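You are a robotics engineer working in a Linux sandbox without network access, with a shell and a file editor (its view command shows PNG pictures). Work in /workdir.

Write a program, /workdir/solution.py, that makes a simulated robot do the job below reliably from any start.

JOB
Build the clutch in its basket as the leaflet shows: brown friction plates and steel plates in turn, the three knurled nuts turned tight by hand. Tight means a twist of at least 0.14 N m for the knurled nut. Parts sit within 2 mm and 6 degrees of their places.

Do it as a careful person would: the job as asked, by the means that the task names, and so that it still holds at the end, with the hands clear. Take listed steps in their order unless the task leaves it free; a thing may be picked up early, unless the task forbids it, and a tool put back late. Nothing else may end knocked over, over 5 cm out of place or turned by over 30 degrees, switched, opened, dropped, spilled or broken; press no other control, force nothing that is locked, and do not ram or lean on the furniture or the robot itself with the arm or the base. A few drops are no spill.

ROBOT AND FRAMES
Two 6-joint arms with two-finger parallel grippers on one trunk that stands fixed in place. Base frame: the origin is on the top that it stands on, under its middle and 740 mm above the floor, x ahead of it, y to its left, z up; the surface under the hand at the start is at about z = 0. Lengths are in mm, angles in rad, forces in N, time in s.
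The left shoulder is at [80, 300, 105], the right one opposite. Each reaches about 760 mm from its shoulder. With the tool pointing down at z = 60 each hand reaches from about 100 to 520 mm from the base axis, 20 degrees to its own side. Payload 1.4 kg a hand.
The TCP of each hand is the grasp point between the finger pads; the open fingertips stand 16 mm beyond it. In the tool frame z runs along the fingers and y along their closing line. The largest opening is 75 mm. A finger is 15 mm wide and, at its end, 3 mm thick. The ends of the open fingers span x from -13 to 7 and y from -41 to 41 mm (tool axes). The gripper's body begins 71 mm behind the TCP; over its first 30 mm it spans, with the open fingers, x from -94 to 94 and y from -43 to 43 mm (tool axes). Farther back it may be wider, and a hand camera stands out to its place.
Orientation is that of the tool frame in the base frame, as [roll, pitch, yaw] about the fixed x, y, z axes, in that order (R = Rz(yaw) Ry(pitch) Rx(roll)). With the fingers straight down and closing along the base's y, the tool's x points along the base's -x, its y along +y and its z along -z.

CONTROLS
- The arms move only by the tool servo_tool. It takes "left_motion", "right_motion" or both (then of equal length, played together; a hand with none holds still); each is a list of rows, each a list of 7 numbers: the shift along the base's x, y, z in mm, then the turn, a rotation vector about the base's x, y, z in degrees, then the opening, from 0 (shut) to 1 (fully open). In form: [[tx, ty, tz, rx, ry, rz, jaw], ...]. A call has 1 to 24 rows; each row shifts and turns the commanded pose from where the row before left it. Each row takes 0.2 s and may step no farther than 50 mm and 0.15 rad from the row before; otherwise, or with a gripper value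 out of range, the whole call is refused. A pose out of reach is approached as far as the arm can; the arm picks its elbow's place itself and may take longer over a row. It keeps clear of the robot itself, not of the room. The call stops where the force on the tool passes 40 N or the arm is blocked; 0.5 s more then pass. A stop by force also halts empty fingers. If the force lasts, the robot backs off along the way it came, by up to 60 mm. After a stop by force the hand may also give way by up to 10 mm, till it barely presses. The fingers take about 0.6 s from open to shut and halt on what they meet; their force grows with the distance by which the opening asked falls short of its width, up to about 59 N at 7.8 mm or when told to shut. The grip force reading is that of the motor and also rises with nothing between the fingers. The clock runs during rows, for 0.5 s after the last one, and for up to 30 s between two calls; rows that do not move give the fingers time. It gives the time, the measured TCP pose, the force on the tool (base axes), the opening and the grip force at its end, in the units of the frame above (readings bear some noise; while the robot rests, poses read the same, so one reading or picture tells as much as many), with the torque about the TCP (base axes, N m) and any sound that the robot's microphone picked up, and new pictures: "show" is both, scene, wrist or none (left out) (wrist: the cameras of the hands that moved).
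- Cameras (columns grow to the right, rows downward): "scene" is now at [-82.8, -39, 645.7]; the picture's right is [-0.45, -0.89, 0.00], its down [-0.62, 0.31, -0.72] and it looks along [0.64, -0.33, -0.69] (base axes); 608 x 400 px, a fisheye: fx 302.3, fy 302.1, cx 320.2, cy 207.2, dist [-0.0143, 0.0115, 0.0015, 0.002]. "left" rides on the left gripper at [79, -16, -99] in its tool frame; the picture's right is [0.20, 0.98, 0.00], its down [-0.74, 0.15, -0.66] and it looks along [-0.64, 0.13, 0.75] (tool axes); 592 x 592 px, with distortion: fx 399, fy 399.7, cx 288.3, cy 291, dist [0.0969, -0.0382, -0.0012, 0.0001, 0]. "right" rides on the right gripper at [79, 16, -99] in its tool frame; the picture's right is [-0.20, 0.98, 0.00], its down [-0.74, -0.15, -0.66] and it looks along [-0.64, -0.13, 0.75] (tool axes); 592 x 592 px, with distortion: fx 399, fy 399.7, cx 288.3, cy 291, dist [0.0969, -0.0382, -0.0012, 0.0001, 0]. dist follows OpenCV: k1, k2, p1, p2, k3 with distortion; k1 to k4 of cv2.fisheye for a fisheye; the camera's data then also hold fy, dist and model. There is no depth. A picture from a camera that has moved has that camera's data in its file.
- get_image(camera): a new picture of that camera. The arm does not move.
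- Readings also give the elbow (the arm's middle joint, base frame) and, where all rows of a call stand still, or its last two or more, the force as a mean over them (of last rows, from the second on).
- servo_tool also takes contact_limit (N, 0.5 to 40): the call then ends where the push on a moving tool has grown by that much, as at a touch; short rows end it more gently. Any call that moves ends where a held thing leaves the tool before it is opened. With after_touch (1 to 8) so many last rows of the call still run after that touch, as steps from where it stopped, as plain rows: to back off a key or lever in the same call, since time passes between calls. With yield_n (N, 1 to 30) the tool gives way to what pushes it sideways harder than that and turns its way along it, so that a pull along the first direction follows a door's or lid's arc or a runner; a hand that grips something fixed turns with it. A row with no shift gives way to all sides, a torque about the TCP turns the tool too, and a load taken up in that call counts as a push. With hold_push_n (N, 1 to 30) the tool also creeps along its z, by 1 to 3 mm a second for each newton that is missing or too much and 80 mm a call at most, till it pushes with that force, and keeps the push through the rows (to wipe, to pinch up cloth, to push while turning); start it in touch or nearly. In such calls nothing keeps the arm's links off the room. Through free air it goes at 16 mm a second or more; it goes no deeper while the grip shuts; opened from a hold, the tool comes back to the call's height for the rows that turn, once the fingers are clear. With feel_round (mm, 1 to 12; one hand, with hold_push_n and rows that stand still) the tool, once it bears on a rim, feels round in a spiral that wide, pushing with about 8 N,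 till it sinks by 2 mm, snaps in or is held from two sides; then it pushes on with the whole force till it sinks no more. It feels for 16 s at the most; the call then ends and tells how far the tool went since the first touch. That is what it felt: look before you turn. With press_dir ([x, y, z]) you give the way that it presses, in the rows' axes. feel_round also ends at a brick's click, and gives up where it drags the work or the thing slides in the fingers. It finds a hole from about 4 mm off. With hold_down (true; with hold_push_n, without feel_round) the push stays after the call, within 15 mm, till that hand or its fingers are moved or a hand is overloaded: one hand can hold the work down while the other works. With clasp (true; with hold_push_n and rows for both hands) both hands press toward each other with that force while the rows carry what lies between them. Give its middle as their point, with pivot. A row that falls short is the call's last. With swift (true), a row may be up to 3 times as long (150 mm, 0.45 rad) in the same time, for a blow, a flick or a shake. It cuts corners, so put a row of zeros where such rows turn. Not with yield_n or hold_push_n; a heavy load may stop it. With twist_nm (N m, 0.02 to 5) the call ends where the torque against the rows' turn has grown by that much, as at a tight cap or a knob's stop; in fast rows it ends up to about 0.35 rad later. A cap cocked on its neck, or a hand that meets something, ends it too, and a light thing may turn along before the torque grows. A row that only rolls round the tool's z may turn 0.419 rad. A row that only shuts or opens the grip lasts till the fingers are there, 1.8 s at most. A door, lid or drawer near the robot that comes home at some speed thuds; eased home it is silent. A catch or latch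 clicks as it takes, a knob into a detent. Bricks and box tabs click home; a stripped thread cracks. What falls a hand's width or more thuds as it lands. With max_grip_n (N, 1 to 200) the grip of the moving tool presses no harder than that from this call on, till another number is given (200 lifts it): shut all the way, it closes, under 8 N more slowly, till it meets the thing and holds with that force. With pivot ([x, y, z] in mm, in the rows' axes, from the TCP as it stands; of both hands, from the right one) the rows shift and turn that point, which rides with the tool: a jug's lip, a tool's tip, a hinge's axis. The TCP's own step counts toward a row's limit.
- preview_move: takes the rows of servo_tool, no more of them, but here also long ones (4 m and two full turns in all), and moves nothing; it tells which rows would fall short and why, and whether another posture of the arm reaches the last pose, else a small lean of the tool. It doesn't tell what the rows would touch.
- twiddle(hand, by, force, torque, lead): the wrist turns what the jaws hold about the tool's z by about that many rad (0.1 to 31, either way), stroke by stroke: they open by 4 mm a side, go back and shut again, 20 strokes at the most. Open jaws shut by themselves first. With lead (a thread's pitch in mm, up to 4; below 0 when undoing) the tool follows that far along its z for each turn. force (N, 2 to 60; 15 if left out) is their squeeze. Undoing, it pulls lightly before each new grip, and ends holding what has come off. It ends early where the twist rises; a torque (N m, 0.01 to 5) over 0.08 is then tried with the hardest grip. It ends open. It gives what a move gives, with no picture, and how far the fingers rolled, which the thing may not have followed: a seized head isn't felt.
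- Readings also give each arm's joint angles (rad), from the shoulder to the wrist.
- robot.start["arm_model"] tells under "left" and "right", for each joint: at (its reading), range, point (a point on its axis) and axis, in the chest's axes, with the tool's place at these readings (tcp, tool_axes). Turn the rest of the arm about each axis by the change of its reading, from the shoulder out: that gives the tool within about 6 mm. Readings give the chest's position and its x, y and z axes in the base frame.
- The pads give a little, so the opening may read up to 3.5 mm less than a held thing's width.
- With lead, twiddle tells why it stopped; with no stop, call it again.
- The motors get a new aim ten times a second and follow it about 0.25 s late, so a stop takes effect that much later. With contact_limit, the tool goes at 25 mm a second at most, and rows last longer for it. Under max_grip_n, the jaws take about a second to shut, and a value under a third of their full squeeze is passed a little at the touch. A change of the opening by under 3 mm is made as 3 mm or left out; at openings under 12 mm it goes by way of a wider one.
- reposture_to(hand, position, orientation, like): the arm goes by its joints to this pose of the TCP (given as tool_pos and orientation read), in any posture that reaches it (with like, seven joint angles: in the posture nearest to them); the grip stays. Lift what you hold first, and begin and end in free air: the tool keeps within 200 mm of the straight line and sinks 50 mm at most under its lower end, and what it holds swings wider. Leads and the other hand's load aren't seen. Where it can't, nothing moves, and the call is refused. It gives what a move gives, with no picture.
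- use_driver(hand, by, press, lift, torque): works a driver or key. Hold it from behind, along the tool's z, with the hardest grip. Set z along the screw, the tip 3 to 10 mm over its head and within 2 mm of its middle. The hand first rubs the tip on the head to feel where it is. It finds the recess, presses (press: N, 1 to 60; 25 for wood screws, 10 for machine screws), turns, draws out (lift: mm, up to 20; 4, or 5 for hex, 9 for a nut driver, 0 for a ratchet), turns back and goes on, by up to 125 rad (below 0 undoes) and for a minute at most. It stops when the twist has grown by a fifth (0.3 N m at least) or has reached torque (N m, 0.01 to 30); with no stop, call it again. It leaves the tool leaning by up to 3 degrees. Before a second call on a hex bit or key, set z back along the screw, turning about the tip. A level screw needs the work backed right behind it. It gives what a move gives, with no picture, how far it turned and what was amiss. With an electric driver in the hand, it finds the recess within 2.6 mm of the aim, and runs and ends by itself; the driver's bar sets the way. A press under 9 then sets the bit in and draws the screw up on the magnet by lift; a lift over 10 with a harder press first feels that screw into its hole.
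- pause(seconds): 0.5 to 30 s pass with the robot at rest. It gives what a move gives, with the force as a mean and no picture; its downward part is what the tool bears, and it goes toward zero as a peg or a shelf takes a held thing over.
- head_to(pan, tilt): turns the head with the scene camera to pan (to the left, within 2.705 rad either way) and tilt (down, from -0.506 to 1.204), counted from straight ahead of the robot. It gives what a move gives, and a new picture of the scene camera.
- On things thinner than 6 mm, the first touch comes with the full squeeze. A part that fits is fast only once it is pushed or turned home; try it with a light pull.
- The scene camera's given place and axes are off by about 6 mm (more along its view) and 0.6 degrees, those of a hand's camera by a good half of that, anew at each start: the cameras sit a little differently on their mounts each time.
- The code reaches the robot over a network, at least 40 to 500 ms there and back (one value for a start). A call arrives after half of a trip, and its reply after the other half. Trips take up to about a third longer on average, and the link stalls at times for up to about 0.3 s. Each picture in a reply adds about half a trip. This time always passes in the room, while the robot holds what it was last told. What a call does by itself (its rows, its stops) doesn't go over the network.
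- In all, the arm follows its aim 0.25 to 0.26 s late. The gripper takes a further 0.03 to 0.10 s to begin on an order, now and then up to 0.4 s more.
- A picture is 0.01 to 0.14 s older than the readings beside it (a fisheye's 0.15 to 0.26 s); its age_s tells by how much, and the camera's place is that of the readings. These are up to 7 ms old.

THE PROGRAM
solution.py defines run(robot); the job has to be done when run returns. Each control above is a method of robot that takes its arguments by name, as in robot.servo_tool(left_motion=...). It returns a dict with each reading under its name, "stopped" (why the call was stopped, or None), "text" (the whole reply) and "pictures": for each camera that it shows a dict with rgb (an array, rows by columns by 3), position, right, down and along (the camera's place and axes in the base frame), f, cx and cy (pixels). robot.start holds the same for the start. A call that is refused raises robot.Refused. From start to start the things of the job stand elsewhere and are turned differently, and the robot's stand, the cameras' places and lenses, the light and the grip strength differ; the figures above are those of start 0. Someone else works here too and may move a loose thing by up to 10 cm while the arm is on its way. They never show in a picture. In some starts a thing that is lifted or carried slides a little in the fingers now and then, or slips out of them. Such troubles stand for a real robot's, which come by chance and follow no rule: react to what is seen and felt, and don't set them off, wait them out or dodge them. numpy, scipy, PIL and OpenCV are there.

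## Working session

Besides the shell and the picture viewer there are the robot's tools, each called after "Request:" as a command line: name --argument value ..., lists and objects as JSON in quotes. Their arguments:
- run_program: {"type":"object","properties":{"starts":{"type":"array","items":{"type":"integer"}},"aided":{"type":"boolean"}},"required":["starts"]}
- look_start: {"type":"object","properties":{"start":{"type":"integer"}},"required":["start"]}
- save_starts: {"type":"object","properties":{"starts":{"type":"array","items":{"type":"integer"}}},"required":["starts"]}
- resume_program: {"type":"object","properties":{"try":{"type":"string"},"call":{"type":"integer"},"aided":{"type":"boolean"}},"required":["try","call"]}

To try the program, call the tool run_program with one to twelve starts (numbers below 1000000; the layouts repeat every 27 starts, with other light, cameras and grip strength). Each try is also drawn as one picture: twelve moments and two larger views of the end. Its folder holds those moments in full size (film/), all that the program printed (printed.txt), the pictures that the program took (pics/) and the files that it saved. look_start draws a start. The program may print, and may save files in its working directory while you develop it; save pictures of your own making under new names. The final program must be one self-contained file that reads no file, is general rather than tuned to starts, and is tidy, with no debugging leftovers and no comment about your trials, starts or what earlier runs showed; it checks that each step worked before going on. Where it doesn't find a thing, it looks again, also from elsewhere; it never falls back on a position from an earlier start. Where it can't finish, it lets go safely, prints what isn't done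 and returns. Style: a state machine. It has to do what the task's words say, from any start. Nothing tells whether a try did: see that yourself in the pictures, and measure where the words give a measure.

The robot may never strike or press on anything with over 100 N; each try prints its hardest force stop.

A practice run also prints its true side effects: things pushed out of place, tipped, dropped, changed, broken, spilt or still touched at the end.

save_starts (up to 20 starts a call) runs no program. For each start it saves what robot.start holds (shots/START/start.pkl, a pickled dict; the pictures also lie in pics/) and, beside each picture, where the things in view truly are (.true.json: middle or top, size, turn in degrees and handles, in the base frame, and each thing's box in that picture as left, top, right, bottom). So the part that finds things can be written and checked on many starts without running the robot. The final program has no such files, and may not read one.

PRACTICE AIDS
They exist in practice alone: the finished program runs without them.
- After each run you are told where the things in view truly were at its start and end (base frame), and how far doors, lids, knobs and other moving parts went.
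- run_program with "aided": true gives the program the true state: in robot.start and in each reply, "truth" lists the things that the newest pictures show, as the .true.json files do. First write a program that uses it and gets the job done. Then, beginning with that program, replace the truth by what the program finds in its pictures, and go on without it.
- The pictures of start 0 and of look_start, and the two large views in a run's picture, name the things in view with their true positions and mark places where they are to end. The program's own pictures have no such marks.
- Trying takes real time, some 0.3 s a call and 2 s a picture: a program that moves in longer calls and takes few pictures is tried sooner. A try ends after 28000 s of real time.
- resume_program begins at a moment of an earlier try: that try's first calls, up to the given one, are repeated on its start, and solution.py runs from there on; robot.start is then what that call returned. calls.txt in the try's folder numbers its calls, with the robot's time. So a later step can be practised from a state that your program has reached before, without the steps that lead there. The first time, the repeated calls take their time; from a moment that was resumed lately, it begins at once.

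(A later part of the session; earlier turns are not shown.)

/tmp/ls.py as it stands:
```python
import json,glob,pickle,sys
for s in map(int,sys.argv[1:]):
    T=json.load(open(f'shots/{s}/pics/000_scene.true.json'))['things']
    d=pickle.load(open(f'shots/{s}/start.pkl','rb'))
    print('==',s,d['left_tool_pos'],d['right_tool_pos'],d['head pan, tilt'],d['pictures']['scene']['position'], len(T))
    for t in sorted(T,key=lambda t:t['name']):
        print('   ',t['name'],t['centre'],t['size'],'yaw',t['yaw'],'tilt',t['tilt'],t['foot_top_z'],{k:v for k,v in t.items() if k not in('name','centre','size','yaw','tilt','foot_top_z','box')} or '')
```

View /tmp/sheet6.png

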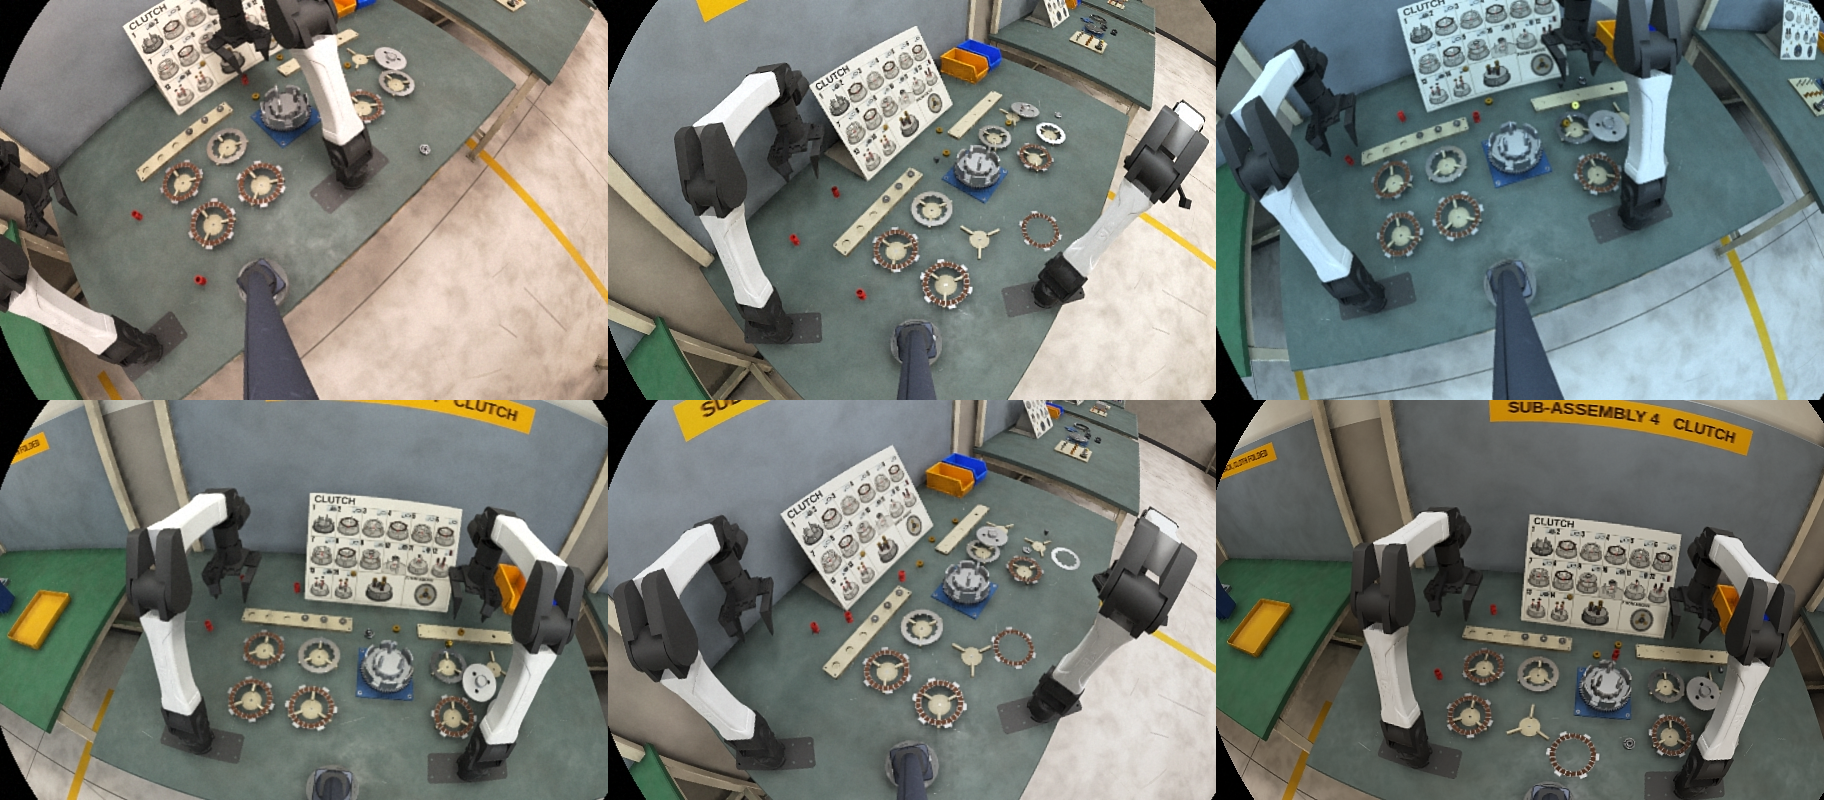

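View /tmp/sheet12.png

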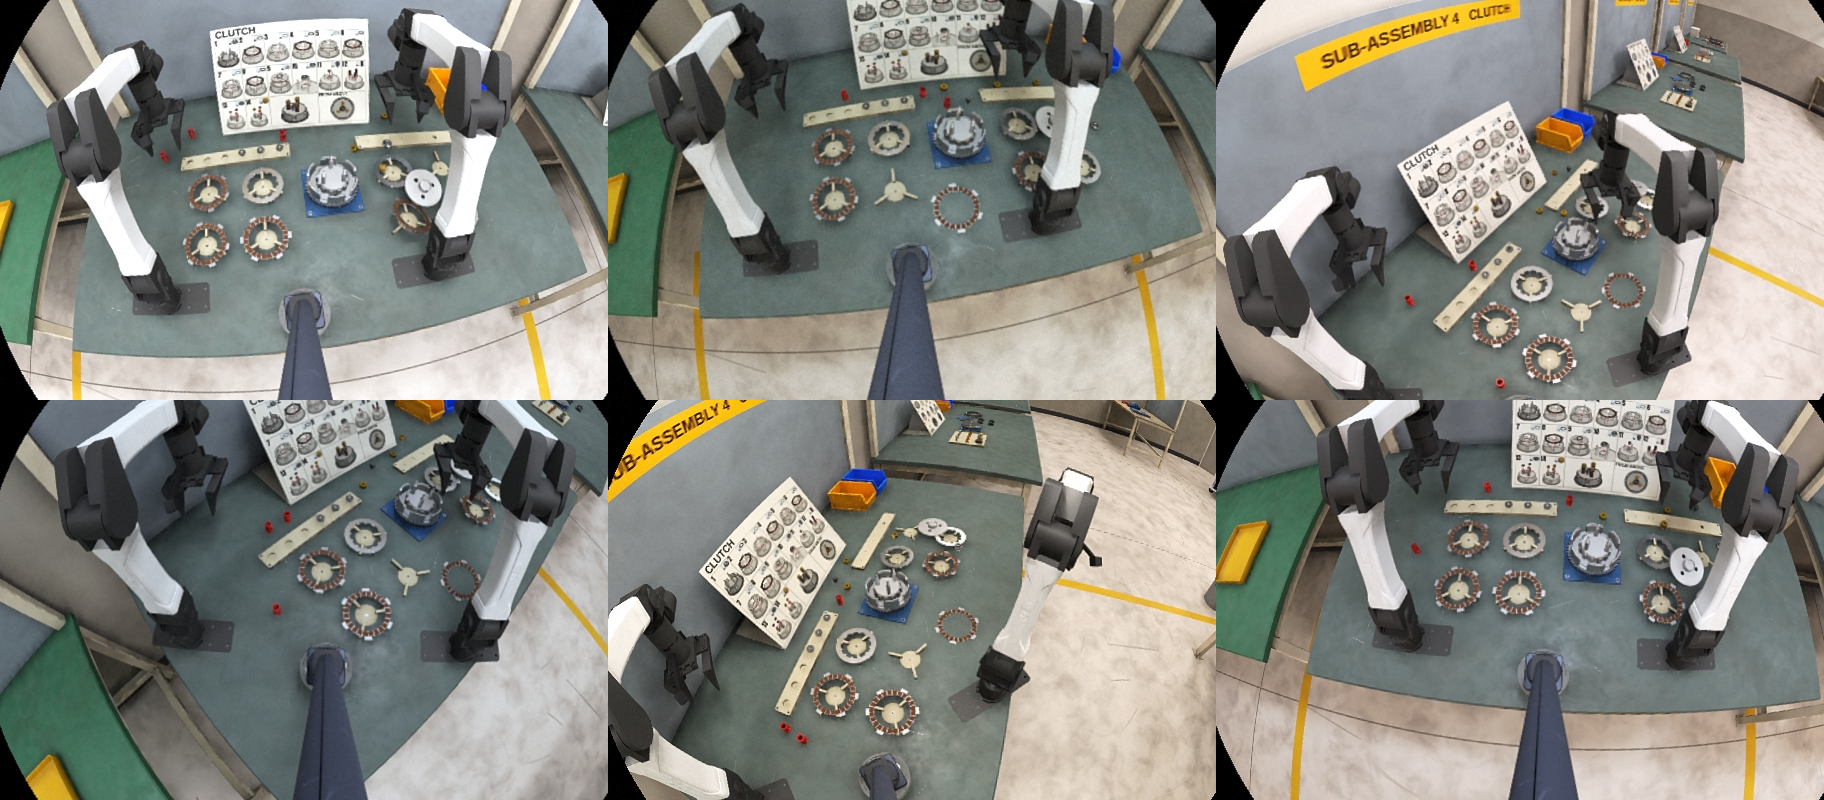

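```bash
cd /workdir; cat > solution.py <<'E'
import numpy as np
from scipy.spatial.transform import Rotation as Ro
def rpy(R): return list(Ro.from_matrix(R).as_euler('xyz'))
DOWN=np.diag([-1.,1,-1])
def run(robot):
    def go(h,p,R):
        try:
            r=robot.reposture_to(hand=h,position=list(p),orientation=rpy(R))
            print(h,p,r[h+'_tool_pos'],r[h+'_orientation'],r['clock'],r['stopped'])
        except robot.Refused as e: print('refused',p,e)
        return robot.get_image(camera=h)
    R=Ro.from_euler('y',-50,degrees=True).as_matrix()@DOWN
    go('right',[400,-297,220],DOWN)
    r=go('right',[450,-200,260],R)
    print(r['text'])
    go('right',[490,-200,230],R)
    go('right',[490,-80,230],R)
    go('right',[490,40,230],R)
    go('right',[450,40,150],R)
    go('right',[450,-80,170],R)
    go('right',[450,-200,170],R)
    go('right',[330,-100,190],DOWN)
    R2=Ro.from_euler('y',25,degrees=True).as_matrix()@DOWN
    go('right',[290,-100,160],R2)
    go('right',[290,-100,130],R2)
    r=robot.head_to(pan=-0.2,tilt=0.9)
    print(r['text'])
    print(r.get('truth'))
E
```

```text
(no output)
```

Request:
run_program --starts '[1]' --aided true

```text
start 1: the program ran to its end; ended at 19 s after 23 calls; force stops 0; side effects: none; picture: runs/004_start1/film.png
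truly, at the start (base frame, mm): friction plate middle [180.0, 65.0, 14.0], turned -90.0 degrees; steel clutch plate middle [180.0, -405.0, 13.0], turned -86.0 degrees; friction plate middle [180.0, -265.0, 14.0], turned -96.0 degrees; steel clutch plate middle [320.0, 65.0, 13.0], turned -78.0 degrees; friction plate middle [180.0, 205.0, 14.0], turned -102.0 degrees; steel clutch plate middle [320.0, -265.0, 13.0], turned -70.0 degrees; friction plate middle [320.0, 205.0, 14.0], turned -108.0 degrees; pressure plate middle [320.0, -481.0, 17.0], turned -155.0 degrees; release bearing middle [329.0, -207.0, 13.0], turned 99.0 degrees; clutch spring middle [408.0, -48.0, 14.0], turned -3.0 degrees; clutch spring middle [541.0, 278.0, 14.0], turned -103.0 degrees; clutch spring middle [180.0, 321.0, 14.0], turned 114.0 degrees; knurled nut middle [433.0, -170.0, 7.0], turned 153.0 degrees; knurled nut middle [432.0, -287.0, 19.0], turned 164.0 degrees; knurled nut middle [481.0, -345.0, 7.0], turned 142.0 degrees; clutch basket middle [290.0, -100.0, 55.0], turned -90.0 degrees
truly, at the end (base frame, mm): friction plate middle [180.0, 65.0, 14.0], turned -90.0 degrees; steel clutch plate middle [180.0, -405.0, 13.0], turned -86.0 degrees; friction plate middle [180.0, -265.0, 14.0], turned -96.0 degrees; steel clutch plate middle [320.0, 65.0, 13.0], turned -78.0 degrees; friction plate middle [180.0, 205.0, 14.0], turned -102.0 degrees; steel clutch plate middle [320.0, -265.0, 13.0], turned -70.0 degrees; friction plate middle [320.0, 205.0, 14.0], turned -108.0 degrees; pressure plate middle [320.0, -481.0, 17.0], turned -155.0 degrees; release bearing middle [329.0, -207.0, 13.0], turned 99.0 degrees; clutch spring middle [408.0, -48.0, 14.0], turned -3.0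 degrees; clutch spring middle [541.0, 278.0, 14.0], turned -103.0 degrees; clutch spring middle [180.0, 321.0, 14.0], turned 114.0 degrees; leaflet middle [604.0, -80.0, 133.0], turned -90.0 degrees; clutch basket middle [290.0, -100.0, 55.0], turned -90.0 degrees; small spares bin middle [603.0, -550.0, 38.0], turned -89.0 degrees
135, 0.871, -3.14]
right_ft_force: [1.9, 0.8, 1.4]
right_moment: [-0.01, 0.04, -0.04]
right_width: 74.9
right_grip_force: 0.0
right_joint angles: [0.333, -0.068, 0.0, 1.915, 0.454, 1.827, 0.218]
right_elbow: [62.0, -299.1, 368.0]
chest position: [0.1, 0.1, 104.9]
chest axes: [[1.0, 0.0, 0.0], [0.0, 1.0, 0.0], [0.0, 0.0, 1.0]]
head pan, tilt: [-0.199, 0.899]
[{'name': 'friction plate', 'centre': [180.0, 65.0, 14.0], 'size': [115.0, 107.0, 3.0], 'yaw': -90.0, 'tilt': 0, 'foot_top_z': [12.0, 15.0]}, {'name': 'steel clutch plate', 'centre': [180.0, -405.0, 13.0], 'size': [102.0, 102.0, 2.0], 'yaw': -86.0, 'tilt': 0, 'foot_top_z': [12.0, 14.0]}, {'name': 'friction plate', 'centre': [180.0, -265.0, 14.0], 'size': [115.0, 107.0, 3.0], 'yaw': -96.0, 'tilt': 0, 'foot_top_z': [12.0, 15.0]}, {'name': 'steel clutch plate', 'centre': [320.0, 65.0, 13.0], 'size': [102.0, 102.0, 2.0], 'yaw': -78.0, 'tilt': 0, 'foot_top_z': [12.0, 14.0]}, {'name': 'friction plate', 'centre': [180.0, 205.0, 14.0], 'size': [115.0, 107.0, 3.0], 'yaw': -102.0, 'tilt': 0, 'foot_top_z': [12.0, 15.0]}, {'name': 'steel clutch plate', 'centre': [320.0, -265.0, 13.0], 'size': [102.0, 102.0, 2.0], 'yaw': -70.0, 'tilt': 0, 'foot_top_z': [12.0, 14.0]}, {'name': 'friction plate', 'centre': [320.0, 205.0, 14.0], 'size': [115.0, 107.0, 3.0], 'yaw': -108.0, 'tilt': 0, 'foot_top_z': [12.0, 15.0]}, {'name': 'pressure plate', 'centre': [320.0, -481.0, 17.0], 'size': [102.0, 102.0, 20.0], 'yaw':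 -155.0, 'tilt': 8, 'foot_top_z': [-2.0, 35.0]}, {'name': 'release bearing', 'centre': [329.0, -207.0, 13.0], 'size': [26.0, 26.0, 10.0], 'yaw': 99.0, 'tilt': 51, 'foot_top_z': [-2.0, 27.0]}, {'name': 'clutch spring', 'centre': [408.0, -48.0, 14.0], 'size': [17.0, 17.0, 28.0], 'yaw': -3.0, 'tilt': 0, 'foot_top_z': [0.0, 28.0]}, {'name': 'clutch spring', 'centre': [541.0, 278.0, 14.0], 'size': [17.0, 17.0, 28.0], 'yaw': -103.0, 'tilt': 0, 'foot_top_z': [0.0, 28.0]}, {'name': 'clutch spring', 'centre': [180.0, 321.0, 14.0], 'size': [17.0, 17.0, 28.0], 'yaw': 114.0, 'tilt': 0, 'foot_top_z': [0.0, 28.0]}, {'name': 'leaflet', 'centre': [604.0, -80.0, 133.0], 'size': [420.0, 193.0, 265.0], 'yaw': -90.0, 'tilt': 0, 'foot_top_z': [0.0, 265.0]}, {'name': 'clutch basket', 'centre': [290.0, -100.0, 55.0], 'size': [127.0, 127.0, 95.0], 'yaw': -90.0, 'tilt': 0, 'foot_top_z': [7.0, 102.0]}, {'name': 'small spares bin', 'centre': [603.0, -550.0, 38.0], 'size': [97.0, 161.0, 75.0], 'yaw': -89.0, 'tilt': 0, 'foot_top_z': [0.0, 75.0]}]
```

```bash
cd /workdir; ls runs/004_start1 runs/004_start1/*/; head -c 1800 runs/004_start1/printed.txt; cat runs/004_start1/calls.txt | cut -c1-200
python3 - <<'E'
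from PIL import Image
import glob
fs=sorted(glob.glob('/workdir/runs/004_start1/pics/*right.png'))
print(fs)
fs=fs[2:] if '000' in fs[0] else fs[1:]
W=Image.new('RGB',(592*3,592*2))
for i,f in enumerate(fs[:6]):
    W.paste(Image.open(f).rotate(180),((i%3)*592,(i//3)*592))
W.save('/tmp/a.png')
E
```

```text
runs/004_start1:
calls.txt
film
film.png
pics
printed.txt
solution.py

runs/004_start1/film/:
00_0s.png
01_0s.png
02_6s.png
03_6s.png
04_11s.png
05_11s.png
06_16s.png
07_16s.png
08_18s.png
09_18s.png
10_19s.png
11_19s.png

runs/004_start1/pics/:
000_left.json
000_left.png
000_right.json
000_right.png
000_scene.json
000_scene.png
002_right.json
002_right.png
004_right.json
004_right.png
006_right.json
006_right.png
009_right.json
009_right.png
011_right.json
011_right.png
013_right.json
013_right.png
015_right.json
015_right.png
018_right.json
018_right.png
020_right.json
020_right.png
022_right.json
022_right.png
024_right.json
024_right.png
026_scene.json
026_scene.png
refused [400, -297, 220] it found no way there; nothing moved
right [450, -200, 260] [451.1, -198.9, 266.4] [3.128, 0.892, 3.138] 2.3 None
taken
right [490, -200, 230] [489.9, -200.0, 231.2] [3.14, 0.873, 3.138] 4.1 None
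right [490, -80, 230] [489.0, -80.1, 230.4] [3.14, 0.871, -3.135] 6.0 None
refused [490, 40, 230] it found no way there; nothing moved
right [450, 40, 150] [448.2, 41.2, 145.1] [-3.129, 0.864, -3.122] 8.9 None
right [450, -80, 170] [451.5, -79.0, 172.0] [3.138, 0.88, 3.135] 10.9 None
right [450, -200, 170] [451.8, -199.3, 170.8] [-3.138, 0.875, 3.142] 12.8 None
refused [330, -100, 190] it found no way there; nothing moved
refused [290, -100, 160] it found no way there; nothing moved
refused [290, -100, 130] it found no way there; nothing moved
clock: 18.1
left_tool_pos: [397.3, 296.4, 124.7]
left_orientation: [-3.138, -0.023, 3.141]
left_ft_force: [-0.3, 0.4, 1.0]
left_moment: [0.01, -0.03, 0.02]
left_width: 74.9
left_grip_force: 0.1
left_joint angles: [0.007, 0.452, 0.0, 1.274, 1.44, 1.567, 0.007]
left_elbow: [195.0, 298.9, 342.0]
right_tool_pos: [451.0, -199.8, 169.3]
right_orientation: [-3.135, 0.871, -3.14]
right_ft_force: [1.9, 0.8, 1.4]
right_moment: [-0.01, 0.04, -0.04]
right_width: 74.9
right_grip_force: 0.0
right_joint angles: [0.333, -0.068, 0.0, 1.915, 0.454, 1.827, 0.218]
right_elbow: [62.0, -299.1, 368.0]
chest position: [0.1, 0.1, 104.9]
chest axes: [[1.0, 0.0, 0.0], [0.0, 1.0, 0.0], [0.0, 0.0, 1.0]]
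head pan, tilt: [-0.199, 0.899]
[{'name': 'friction plate', 'centre': [180.0, 65.0, 14.0], 'size': [115.0, 107.0, 3.0], 'yaw': -90.0, 'tilt': 0, 'foot_top_z': [12.0, 15.0]}, {'name': 'steel clutch plate', 'centre': [180.0, -405.0, 13.0], 'size': [102.0, 102.0, 2.0], 'yaw': -86.0, 'tilt': 0, 'foot_top_z': [12.0, 14.0]}, {'name': 'friction plate1 0.6 s get_image
2 2.3 s reposture_to
3 2.7 s get_image
4 4.1 s reposture_to
5 4.5 s get_image
6 6.0 s reposture_to
7 6.4 s get_image
8 7.4 s get_image
9 8.9 s reposture_to
10 9.3 s get_image
11 10.9 s reposture_to
12 11.3 s get_image
13 12.8 s reposture_to
14 13.2 s get_image
15 14.3 s get_image
16 15.3 s get_image
17 16.3 s get_image
18 18.1 s head_to
['/workdir/runs/004_start1/pics/000_right.png', '/workdir/runs/004_start1/pics/002_right.png', '/workdir/runs/004_start1/pics/004_right.png', '/workdir/runs/004_start1/pics/006_right.png', '/workdir/runs/004_start1/pics/009_right.png', '/workdir/runs/004_start1/pics/011_right.png', '/workdir/runs/004_start1/pics/013_right.png', '/workdir/runs/004_start1/pics/015_right.png', '/workdir/runs/004_start1/pics/018_right.png', '/workdir/runs/004_start1/pics/020_right.png', '/workdir/runs/004_start1/pics/022_right.png', '/workdir/runs/004_start1/pics/024_right.png']
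```

View /tmp/a.png

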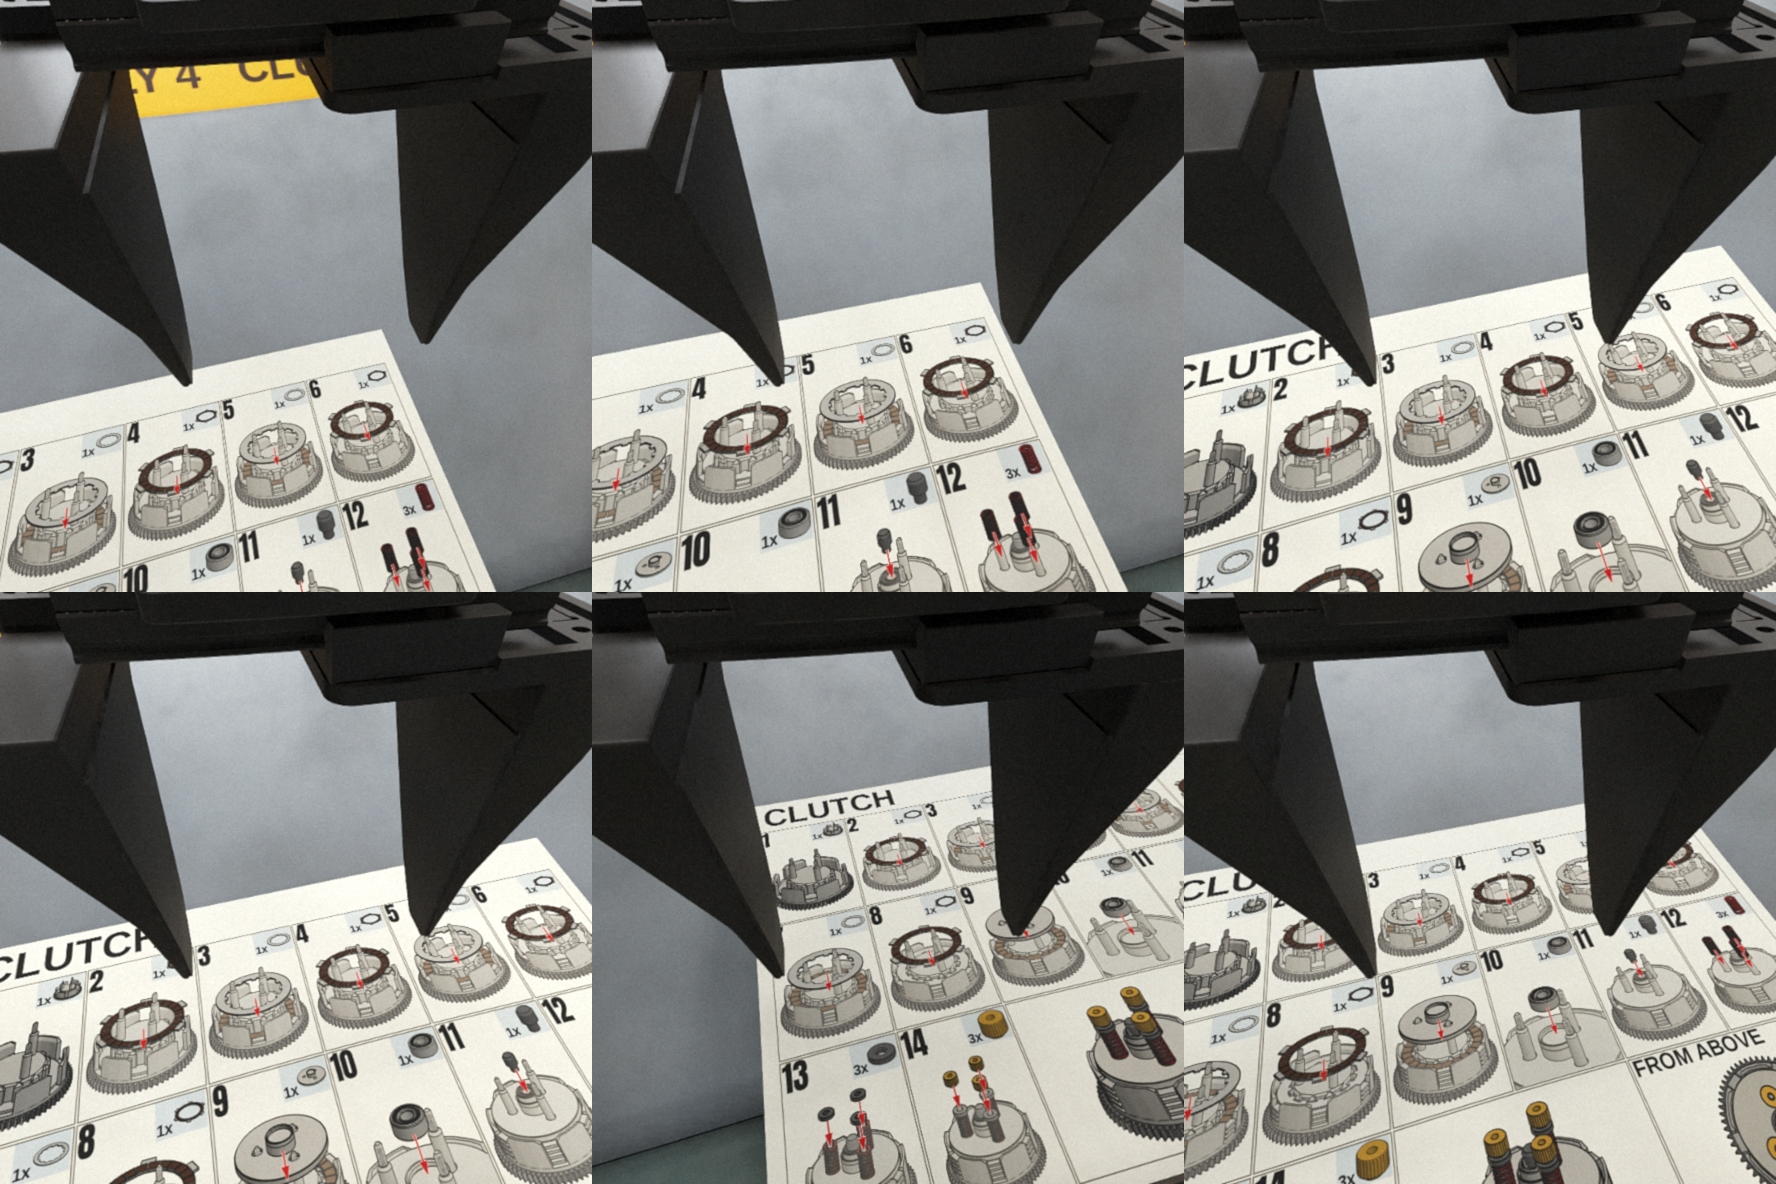

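```bash
mkdir -p /workdir/dev; cd /workdir
cp /tmp/ls.py dev/ls.py
cat > dev/kin0.py <<'E'
import numpy as np, pickle
from scipy.spatial.transform import Rotation as Ro
d=pickle.load(open('/workdir/shots/0/start.pkl','rb'))
for h in ('left','right'):
    m=d['arm_model'][h]
    idx=[0,1,3,4,5,6]
    at=np.array(m['at'])[idx]; P=np.array(m['point'])[idx]; A=np.array(m['axis'])[idx]
    A/=np.linalg.norm(A,axis=1)[:,None]
    def fk(q):
        R=np.eye(3);t=np.zeros(3);pts=[];axs=[]
        for i in range(6):
            pts.append(R@P[i]+t);axs.append(R@A[i])
            Ri=Ro.from_rotvec(A[i]*(q[i]-at[i])).as_matrix()
            t=R@(P[i]-Ri@P[i])+t;R=R@Ri
        return R@np.array(m['tcp'])+t,R@np.array(m['tool_axes']).T,pts,axs
    np.set_printoptions(precision=3,suppress=True)
    for q in ([0,0,0,0,np.pi/2,0],[0,0,np.pi/2,np.pi/2,np.pi/2,0]):
        p,R,pts,axs=fk(np.array(q))
        print(h,q,p,'\n',R)
        for a,b in zip(pts,axs):print('   ',a,b)
E
python3 dev/kin0.py; python3 dev/ls.py 7 8 9 10 11 12 13 14 15 16 17 18 19 20 21 22 23 24 25 26 | grep -v -E "plate .* tilt 0 \[12|retainer|leaflet" | sed -e 's/\.0//g' -e 's/\] \[[0-9, ]*\] yaw/] yaw/' -e 's/clutch //; s/knurled //; s/release //' -e 's/tilt 0 .*//' | tr -d '\n' | sed 's/==/\n==/g; s/   */ | /g'
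```

```text
left [0, 0, 0, 0, 1.5707963267948966, 0] [ 64.027 299.967 749.307] 
 [[ 1.  0.  0.]
 [ 0.  1. -0.]
 [-0.  0.  1.]]
    [ 60.  300.  -40.9] [ 0.  0. -1.]
    [ 80.    300.022   0.   ] [-0.  1.  0.]
    [ 80.006 300.021 264.064] [-0.  1. -0.]
    [ 20.092 299.956 509.026] [-0.  1.  0.]
    [-19.41  299.99  582.948] [-1. -0.  0.]
    [ 20.071 300.006 618.238] [-0.  0. -1.]
left [0, 0, 1.5707963267948966, 1.5707963267948966, 1.5707963267948966, 0] [281.031 299.969  83.697] 
 [[-1. -0. -0.]
 [-0.  1. -0.]
 [ 0. -0. -1.]]
    [ 60.  300.  -40.9] [ 0.  0. -1.]
    [ 80.    300.022   0.   ] [-0.  1.  0.]
    [ 80.006 300.021 264.064] [-0.  1. -0.]
    [324.967 299.959 323.978] [-0.  1.  0.]
    [364.468 299.994 250.056] [ 1.  0. -0.]
    [324.988 300.009 214.766] [0. 0. 1.]
right [0, 0, 0, 0, 1.5707963267948966, 0] [  63.989 -299.969  749.339] 
 [[ 1.  0.  0.]
 [-0.  1.  0.]
 [-0. -0.  1.]]
    [  60.  -300.   -40.9] [0. 0. 1.]
    [  80.001 -299.926    0.   ] [-0.  1.  0.]
    [  80.005 -299.965  263.992] [-0.  1. -0.]
    [  19.944 -299.951  509.016] [-0.  1. -0.]
    [ -19.484 -299.986  583.072] [ 1.  0. -0.]
    [  19.981 -300.029  618.365] [0. 0. 1.]
right [0, 0, 1.5707963267948966, 1.5707963267948966, 1.5707963267948966, 0] [ 280.983 -299.964   83.731] 
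 [[-1. -0. -0.]
 [-0.  1.  0.]
 [ 0.  0. -1.]]
    [  60.  -300.   -40.9] [0. 0. 1.]
    [  80.001 -299.926    0.   ] [-0.  1.  0.]
    [  80.005 -299.965  263.992] [-0.  1. -0.]
    [ 325.028 -299.945  324.054] [-0.  1. -0.]
    [ 364.456 -299.978  249.997] [-1. -0.  0.]
    [ 324.992 -300.023  214.704] [-0.  0. -1.]

== 7 [388, 220.6, 123.6] [193.3, -626, 120.1] [-0.15, 0.976] [-86.4 -11.2 628.6] 13 | spring [123, 104, 14] yaw -55 | spring [410, 163, 14] yaw 141 | spring [278, 267, 14] yaw 12 | friction plate [221, -342, 2] yaw -62 | pressure plate [684, -470, 18] yaw 29 tilt 9 [-3, 38] | bearing [653, -592, 5] yaw 174 
== 8 [398, 297.3, 113.6] [398.3, -297, 120.3] [-0.33, 1.159] [-102.1 | -19.9 | 616.1] 16 | basket [290, -100, 55] yaw -90 | spring [435, 329, 14] yaw -17 | spring [522, 162, 14] yaw 134 | spring [433, -38, 14] yaw -42 | nut [481, -82, 7] yaw 43 | nut [338, -246, 12] yaw -132 tilt 38 [0, 24] | nut [393, -295, 9] yaw -78 tilt 39 [-3, 22] | lifter pin [478, -289, 10] yaw -90 | pressure plate [298, -346, 23] yaw 103 tilt 2 [11, 35] | bearing [481, -358, 5] yaw -175 tilt 180 [0, 10] 
== 9 [396.5, 297.5, 113.9] [397.8, -297.1, 121.1] [0.124, 0.836] [-77.8 | 10.2 639.6] 16 | basket [290, -100, 55] yaw -90 | spring [369, 378, 14] yaw 145 | spring [541, 158, 14] yaw 76 | spring [557, 330, 14] yaw -155 | nut [425, -130, 7] yaw 98 | nut [390, -276, 10] yaw 32 tilt 90 [-4, 24] | nut [425, -315, 17] yaw -90 | pressure plate [272, -346, 19] yaw 65 tilt 11 [-4, 42] | bearing [404, -56, 5] yaw -1 
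== 10 [306.1, 297.6, 115.1] [171.2, -536.1, 120.4] [-0.204, 0.929] [-84.2 -15.8 632.3] 14 | basket [417, -219, 55] yaw -45 | spring [369, 186, 14] yaw -19 | spring [384, 95, 14] yaw 138 | spring [495, -58, 14] yaw -96 | friction plate [224, -288, 2] yaw -67 | pressure plate [611, -364, 23] yaw -15 tilt 1 [11, 35] | bearing [540, -459, 5] yaw 12 | steel plate [490, -586, 1] yaw -30 
== 11 [396.9, 297.4, 111.4] [398.8, -297.3, 119] [0.143, 0.785] [-75.4 | 12.2 644. ] 16 | spring [519, 227, 14] yaw 23 | spring [273, 314, 14] yaw -9 | spring [403, -130, 14] yaw 94 | friction plate [125, -38, 2] yaw -91 | nut [440, -139, 7] yaw 74 | nut [399, -79, 7] yaw 77 | nut [545, -323, 7] yaw 42 | lifter pin [384, -449, 7] yaw -90 tilt 90 [-1, 16] | pressure plate [299, -370, 20] yaw -87 | bearing [159, -162, 5] yaw -21 
== 12 [397.3, 296.8, 113.9] [397.9, -297.4, 120.9] [-0.148, 161] [-92.2 -10.1 622.6] 16 | basket [290, -100, 55] yaw -90 | spring [535, 273, 14] yaw -65 | spring [473, 4, 14] yaw 84 | spring [463, 350, 14] yaw -54 | friction plate [181, -268, 26] yaw -98 tilt 27 [-10, 62] | nut [404, -181, 9] yaw -29 tilt 41 [-5, 24] | nut [333, -238, 12] yaw 165 tilt 73 [-4, 27] | nut [521, -297, 7] yaw 177 | pressure plate [259, -329, 19] yaw 69 tilt 10 [-4, 41] | bearing [407, -271, 17] yaw -157 
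== 13 [397.5, 297, 113.1] [398.4, -297.3, 119.5] [-0.154, 1.201] [-102.7 | -9. | 613.7] 16 | spring [405, -144, 14] yaw -64 | spring [452, -87, 14] yaw -70 | spring [484, 124, 14] yaw 139 | friction plate [121, -113, 2] yaw -120 | nut [468, -147, 7] yaw -121 | nut [461, -298, 7] yaw -177 | nut [465, -422, 7] yaw 140 | lifter pin [412, -203, 10] yaw -166 | pressure plate [313, -414, 22] yaw -80 tilt 7 [4, 39] | bearing [303, -556, 5] yaw 106 
== 14 [306, 297.2, 125.5] [397.9, -296.9, 125.4] [-0.202, 0.745] [-74.4 -17.6 647.3] 16 | basket [417, -219, 55] yaw -45 | spring [85, 29, 14] yaw -98 | spring [399, 59, 14] yaw -89 | spring [316, 228, 14] yaw -157 | friction plate [257, -304, 2] yaw -42 | nut [571, -152, 7] yaw 85 | nut [749, -242, 7] yaw -68 | lifter pin [759, -298, 10] yaw 174 | pressure plate [613, -483, 19] yaw 166 tilt 11 [-4, 43] 
== 15 [306, 297.8, 122.9] [397.4, -297.1, 119.6] [054, 1.201] [-102. | 3.2 | 613.7] 16 | spring [334, 152, 14] yaw -18 | spring [367, 110, 14] yaw -5 | spring [123, 108, 14] yaw -148 | friction plate [225, -319, 2] yaw -78 | nut [495, -81, 7] yaw 87 | nut [644, -179, 7] yaw -96 | nut [744, -220, 7] yaw 10 | lifter pin [577, -110, 10] yaw 134 | pressure plate [628, -416, 21] yaw 47 tilt 2 [8, 33] | bearing [551, -372, 13] yaw -145 tilt 54 [-5, 31] 
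== 16 [307.8, 297.4, 117.2] [187.1, -627.9, 120.2] [-0.529, 0.895] [-91.3 -40.1 634.9] 14 | spring [196, 154, 14] yaw -132 | spring [155, 126, 14] yaw -115 | spring [477, -95, 14] yaw -63 | friction plate [250, -333, 2] yaw -45 | pressure plate [626, -486, 23] yaw 158 tilt 1 [11, 35] | bearing [497, -503, 13] yaw -87 tilt 52 [-2, 27] 
== 17 [397, 297.3, 114.3] [397.7, -296.9, 121.3] [073, 1.18] [-100.6 | 4.4 | 614.9] 16 | basket [290, -100, 55] yaw -90 | spring [284, 337, 14] yaw 43 | spring [494, 183, 14] yaw 163 | spring [457, -42, 14] yaw -10 | nut [416, -131, 7] yaw 16 | nut [466, -321, 7] yaw 124 | nut [404, -297, 19] yaw -26 | pressure plate [282, -346, 21] yaw 170 tilt 13 [-4, 46] | bearing [371, -478, 5] yaw 33 
== 18 [397.3, 296.8, 113.6] [397.8, -297.5, 120.2] [-0.316, 1.201] [-104.9 | -18.1 | 613.7] 16 | spring [475, 68, 14] yaw -145 | spring [460, 275, 14] yaw -37 | spring [401, -102, 14] yaw -96 | nut [379, -272, 7] yaw -94 | nut [462, -337, 7] yaw -76 | nut [367, -372, 7] yaw 16 | lifter pin [389, -220, 10] yaw 54 | pressure plate [326, -548, 10] yaw 14 | bearing [452, -164, 5] yaw -89 
== 19 [305.6, 297, 127.1] [397.9, -296.9, 119.8] [-0.272, 0.815] [-79.2 -22.6 641.4] 16 | basket [417, -219, 55] yaw -45 | spring [147, 148, 14] yaw 99 | spring [74, 108, 14] yaw -48 | spring [316, 170, 14] yaw -89 | friction plate [220, -232, 3] yaw -52 tilt 2 [-1, 8] | nut [679, -274, 19] yaw 152 | nut [758, -247, 7] yaw 58 | lifter pin [795, -350, 7] yaw 136 tilt 90 [-1, 16] | pressure plate [730, -433, 16] yaw 47 tilt 7 [0, 33] | bearing [331, -410, 5] yaw -152 
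== 20 [398.2, 297.4, 117.7] [397.8, -297.4, 124.2] [-0.29, 1.117] [-98.2 -18.4 618.8] 16 | basket [290, -150, 55] yaw -90 | spring [476, 39, 14] yaw -132 | spring [357, 293, 14] yaw 3 | spring [175, -109, 14] yaw 6 | nut [361, -272, 10] yaw 57 tilt 49 [-3, 23] | nut [478, -347, 7] yaw 38 | nut [425, -365, 17] yaw -90 | pressure plate [312, -401, 22] yaw 141 tilt 3 [8, 36] | bearing [399, -89, 5] yaw -25 
== 21 [396.4, 296.4, 106.3] [399.1, -297, 119] [-031, 1.201] [-102. | -1.8 | 613.7] 16 | basket [290, -100, 55] yaw -90 | spring [465, 8, 14] yaw -59 | spring [318, 336, 14] yaw -34 | spring [146, -80, 14] yaw -62 | nut [419, -147, 7] yaw -93 | nut [433, -226, 19] yaw 81 | nut [425, -315, 17] yaw -90 | lifter pin [497, -524, 10] yaw -160 | pressure plate [309, -348, 23] yaw -113 tilt 1 [11, 35] 
== 22 [398.7, 297, 118] [397.6, -297.3, 120.7] [-0.213, 0.895] [-82.4 -16.9 634.8] 16 | basket [290, -200, 55] yaw -90 | spring [214, 204, 14] yaw 179 | spring [327, 247, 14] yaw -60 | spring [387, 210, 14] yaw 73 | friction plate [137, -139, 2] yaw -81 | nut [468, -305, 7] yaw 48 | nut [423, -391, 19] yaw -110 | pressure plate [272, -608, 10] yaw -84 | small spares bin [603, -650, 38] yaw -89 
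== 23 [397.2, 297.3, 113] [398.3, -296.9, 120.3] [-0.265, 0.878] [-82.3 -21.1 636.2] 16 | basket [290, -100, 55] yaw -90 | spring [465, 351, 14] yaw 12 | spring [547, 259, 14] yaw 142 | spring [404, -154, 14] yaw 112 | nut [449, -155, 7] yaw 130 | nut [480, -301, 7] yaw -18 | nut [385, -355, 7] yaw -84 | pressure plate [285, -376, 19] yaw 30 tilt 10 [-3, 40] | bearing [305, -280, 14] yaw 88 tilt 34 [0, 28] 
== 24 [304.6, 297.3, 139.8] [164.5, -539.1, 126.6] [-0.171, 0.97] [-86.3 -12.7 628.9] 13 | basket [417, -219, 55] yaw -45 | spring [300, 170, 14] yaw -97 | spring [347, 114, 14] yaw 24 | spring [170, 173, 14] yaw -155 | friction plate [243, -316, 2] yaw -43 | pressure plate [649, -522, 17] yaw -49 tilt 9 [-3, 38] 
== 25 [394.6, 297.2, 114.4] [397.5, -296.9, 120.8] [-0.19, 0.775] [-75.6 -16.3 644.9] 16 | basket [290, -100, 55] yaw -90 | spring [494, 299, 14] yaw 95 | spring [211, 314, 14] yaw 93 | spring [397, -147, 14] yaw 13 | nut [364, -200, 7] yaw -146 | nut [504, -308, 7] yaw 16 | nut [443, -327, 19] yaw -159 | bearing [253, -305, 5] yaw 48 
== 26 [397.4, 296.9, 114.1] [397.5, -296.9, 120.9] [-0.707, 0.923] [-100.9 | -50.5 | 632.5] 16 | spring [503, 76, 14] yaw -105 | spring [140, 218, 14] yaw -14 | spring [515, 143, 14] yaw -82 | nut [465, -207, 7] yaw 88 | nut [417, -251, 7] yaw 169 | nut [352, -417, 7] yaw -29 | bearing [275, -318, 5] yaw 165 
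```

```bash
cd /workdir; python3 -c "
import importlib
for m in 'torch sklearn numba matplotlib skimage jax mujoco'.split():
    try: importlib.import_module(m); print(m,'yes')
    except Exception as e: print(m,'no')
"; which gcc g++ cc; python3 --version
cat > dev/kin.py <<'E'
import numpy as np
from scipy.spatial.transform import Rotation as Ro
DOWN=np.diag([-1.,1,-1])
SIDE={'left':1,'right':-1}
LO=np.array([-2.583,-1.536,0.035,-1.536,0.035,-2.059]);HI=np.array([3.019,2.059,3.054,1.536,3.107,2.059])
def rx(a):c,s=np.cos(a),np.sin(a);return np.array([[1,0,0],[0,c,-s],[0,s,c]])
def ry(a):c,s=np.cos(a),np.sin(a);return np.array([[c,0,s],[0,1,0],[-s,0,c]])
def rz(a):c,s=np.cos(a),np.sin(a);return np.array([[c,-s,0],[s,c,0],[0,0,1]])
def rpy(R): return [float(v) for v in Ro.from_matrix(R).as_euler('xyz')]
def from_rpy(e): return Ro.from_euler('xyz',e).as_matrix()
def rotvec(R): return Ro.from_matrix(R).as_rotvec()
def rot(v): return Ro.from_rotvec(v).as_matrix()
def fk(h,q):
    s=-SIDE[h]
    R=rz(s*q[0]);p=np.array([60.,300*SIDE[h],105])+R@[20,0,0]
    R=R@ry(q[1]);p=p+R@[0,0,264]
    R=R@ry(q[2]);p=p+R@[-60,0,245]
    R=R@ry(q[3]);p=p+R@[0,0,74]
    R=R@rx(s*(q[4]-np.pi/2))@rz(s*q[5])
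    return p+R@[44,0,166.3],R
def ik(h,p,R):
    s=-SIDE[h]
    c=np.asarray(p,float)-R@[44,0,166.3]-[60,300*SIDE[h],105]
    az=np.arctan2(c[1],c[0]);L=rz(-az)@R
    q5=-np.arcsin(np.clip(L[1,2],-1,1));pitch=np.arctan2(L[0,2],L[2,2])%(2*np.pi)
    M=rx(-q5)@ry(-pitch)@L;q6=np.arctan2(M[1,0],M[0,0])
    u=np.hypot(c[0],c[1])-20-74*np.sin(pitch);v=c[2]-74*np.cos(pitch)
    l2=np.hypot(60,245);d=np.hypot(u,v)
    k=(d*d-264**2-l2**2)/(2*264*l2)
    if abs(k)>1: return None
    e=np.arccos(k);q2=np.arctan2(u,v)-np.arctan2(l2*np.sin(e),264+l2*np.cos(e));q3=e+np.arctan2(60,245)
    return np.array([s*az,q2,q3,pitch-q2-q3,np.pi/2+s*q5,s*q6])
def ok(q,m=0.03): return q is not None and np.all(q>LO+m) and np.all(q<HI-m)
def tool(h,p,pitch=0,roll=0,lean=0):
    az=np.arctan2(p[1]-300*SIDE[h],p[0]-60)
    return rz(az)@ry(-np.radians(pitch))@rx(np.radians(lean))@rz(np.radians(roll))@DOWN
E
cat > /tmp/t.py <<'E'
import sys;sys.path.insert(0,'/workdir/dev')
from kin import *
import pickle
np.set_printoptions(precision=3,suppress=True)
for s in (0,5,7):
  d=pickle.load(open(f'/workdir/shots/{s}/start.pkl','rb'))
  for h in SIDE:
    q=np.array(d[h+'_joint angles'])[[0,1,3,4,5,6]]
    p,R=fk(h,q);print(p-d[h+'_tool_pos'],rotvec(R@from_rpy(d[h+'_orientation']).T),ik(h,p,R)-q, q)
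for pitch,roll in((0,0),(0,90),(0,115),(10,0),(20,0),(30,0),(40,0),(50,0),(60,0),(-15,0)):
    print('pitch',pitch,'roll',roll,end=': ')
    for z in (15,60,100,120,140,160,180,220):
        rs=[r for r in range(40,780,5) if ok(ik('right',[60+r,-300,z],tool('right',[60+r,-300,z],pitch,roll)))]
        print(z,(min(rs),max(rs)) if rs else None,end=' ')
    print()
E
python3 /tmp/t.py
```

```text
torch no
sklearn no
numba no
matplotlib no
skimage no
jax no
mujoco yes
Python 3.13.15
[ 0.083  0.388 -0.085] [ 0.001 -0.002  0.001] [-0. -0.  0. -0.  0. -0.] [0.005 0.449 1.3   1.407 1.566 0.005]
[-0.173  0.303 -0.271] [-0.     0.    -0.001] [ 0.  0. -0. -0.  0.  0.] [0.007 0.461 1.278 1.433 1.567 0.007]
[-0.055 -0.455 -0.1  ] [-0.002 -0.001 -0.   ] [-0.  0. -0. -0.  0. -0.] [0.009 0.082 1.735 1.34  1.567 0.007]
[-0.065  0.141 -0.057] [-0.     0.002 -0.001] [-0.  0. -0. -0.  0. -0.] [-0.951  0.04   1.81   1.29   1.58  -0.956]
[ 0.028 -0.151  0.072] [-0.001 -0.001 -0.001] [ 0. -0.  0. -0.  0.  0.] [0.209 0.447 1.285 1.431 1.567 0.209]
[ 0.213 -0.034 -0.354] [-0.001 -0.001 -0.   ] [ 0.  0. -0. -0.  0. -0.] [-1.07   0.374  1.4    1.356  1.576 -1.068]
pitch 0 roll 0: 15 (40, 465) 60 (40, 440) 100 (45, 405) 120 (70, 380) 140 (100, 350) 160 (145, 305) 180 None 220 None 
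pitch 0 roll 90: 15 (40, 505) 60 (40, 480) 100 (75, 445) 120 (105, 420) 140 (135, 390) 160 (185, 345) 180 None 220 None 
pitch 0 roll 115: 15 (40, 525) 60 (55, 500) 100 (100, 465) 120 (125, 440) 140 (155, 410) 160 (205, 365) 180 None 220 None 
pitch 10 roll 0: 15 (40, 510) 60 (40, 490) 100 (45, 470) 120 (60, 450) 140 (80, 435) 160 (100, 410) 180 (135, 375) 220 None 
pitch 20 roll 0: 15 (40, 550) 60 (40, 535) 100 (40, 520) 120 (50, 505) 140 (65, 495) 160 (80, 480) 180 (100, 460) 220 (150, 405) 
pitch 30 roll 0: 15 (60, 595) 60 (50, 580) 100 (50, 565) 120 (50, 555) 140 (55, 545) 160 (65, 530) 180 (75, 515) 220 (105, 485) 
pitch 40 roll 0: 15 (110, 640) 60 (80, 625) 100 (75, 610) 120 (75, 600) 140 (75, 590) 160 (75, 580) 180 (75, 565) 220 (80, 535) 
pitch 50 roll 0: 15 (155, 680) 60 (135, 670) 100 (105, 655) 120 (100, 650) 140 (100, 640) 160 (100, 630) 180 (100, 615) 220 (100, 590) 
pitch 60 roll 0: 15 (270, 715) 60 (180, 705) 100 (155, 695) 120 (145, 690) 140 (125, 680) 160 (125, 675) 180 (125, 665) 220 (125, 640) 
pitch -15 roll 0: 15 (40, 380) 60 (40, 340) 100 (55, 280) 120 (110, 220) 140 None 160 None 180 None 220 None which: no gcc in (/usr/local/sbin:/usr/local/bin:/usr/sbin:/usr/bin:/sbin:/bin)
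which: no g++ in (/usr/local/sbin:/usr/local/bin:/usr/sbin:/usr/bin:/sbin:/bin)
which: no cc in (/usr/local/sbin:/usr/local/bin:/usr/sbin:/usr/bin:/sbin:/bin)
```

```bash
cd /workdir; cat > solution.py <<'E'
import sys;sys.path.insert(0,'/workdir/dev')
from kin import *
import pickle
np.set_printoptions(precision=3,suppress=True)
def run(robot):
    log=[]
    last={}
    def go(h,p,pitch=0,roll=0,lean=0,tag='',cam=None,R=None):
        if R is None: R=tool(h,p,pitch,roll,lean)
        if not ok(ik(h,p,R),0.01): print('no ik',tag,p,pitch,roll,lean);return
        try:
            r=robot.reposture_to(hand=h,position=[float(v) for v in p],orientation=rpy(R))
        except robot.Refused as e: print('refused',tag,p,e);return
        r=robot.pause(seconds=0.5)
        g=robot.get_image(camera=cam or h)
        log.append(dict(tag=tag,h=h,p=p,R=R,r={k:v for k,v in r.items()},g=g))
        print(len(log)-1,tag,p,np.array(r[h+'_tool_pos'])-p,np.degrees(rotvec(from_rpy(r[h+'_orientation'])@R.T)),r['stopped'])
    B=np.array([290,-100,0.])
    go('right',[340,-200,150],10)
    for roll in (0,-50,-100,-50,50,100):
        go('right',B+[0,0,135],0,roll,tag='basket')
    go('right',B+[0,0,140],10,0,tag='basket')
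    go('right',B+[-20,-20,135],20,0,tag='basket')
    go('right',B+[-45,-40,125],35,0,tag='basket')
    go('right',B+[0,-30,135],10,0,25,tag='basket')
    go('right',B+[-20,20,135],10,0,-25,tag='basket')
    go('right',[320,-265,135],0,0,tag='S')
    go('right',[320,-265,70],0,0,tag='S')
    go('right',[180,-265,70],0,0,tag='F')
    go('right',[180,-405,70],0,0,tag='S')
    go('right',[320,-481,100],0,0,tag='P')
    go('right',[320,-481,65],0,0,tag='P')
    go('right',[432,-287,60],0,0,tag='N')
    go('right',[440,-400,70],10,0,tag='rack')
    go('right',[400,-297,150],15,0,tag='up')
    go('left',[425,65,80],10,0,tag='ret')
    go('left',[425,65,45],10,0,tag='ret')
    go('left',[320,65,70],0,0,tag='S')
    go('left',[180,65,70],0,0,tag='F')
    go('left',[180,150,140],0,0,tag='F')
    go('left',[300,100,250],40,0,tag='x')
    robot.head_to(pan=0.0,tilt=0.8)
    pickle.dump(log,open('log.pkl','wb'))
E
```

```text
(no output)
```

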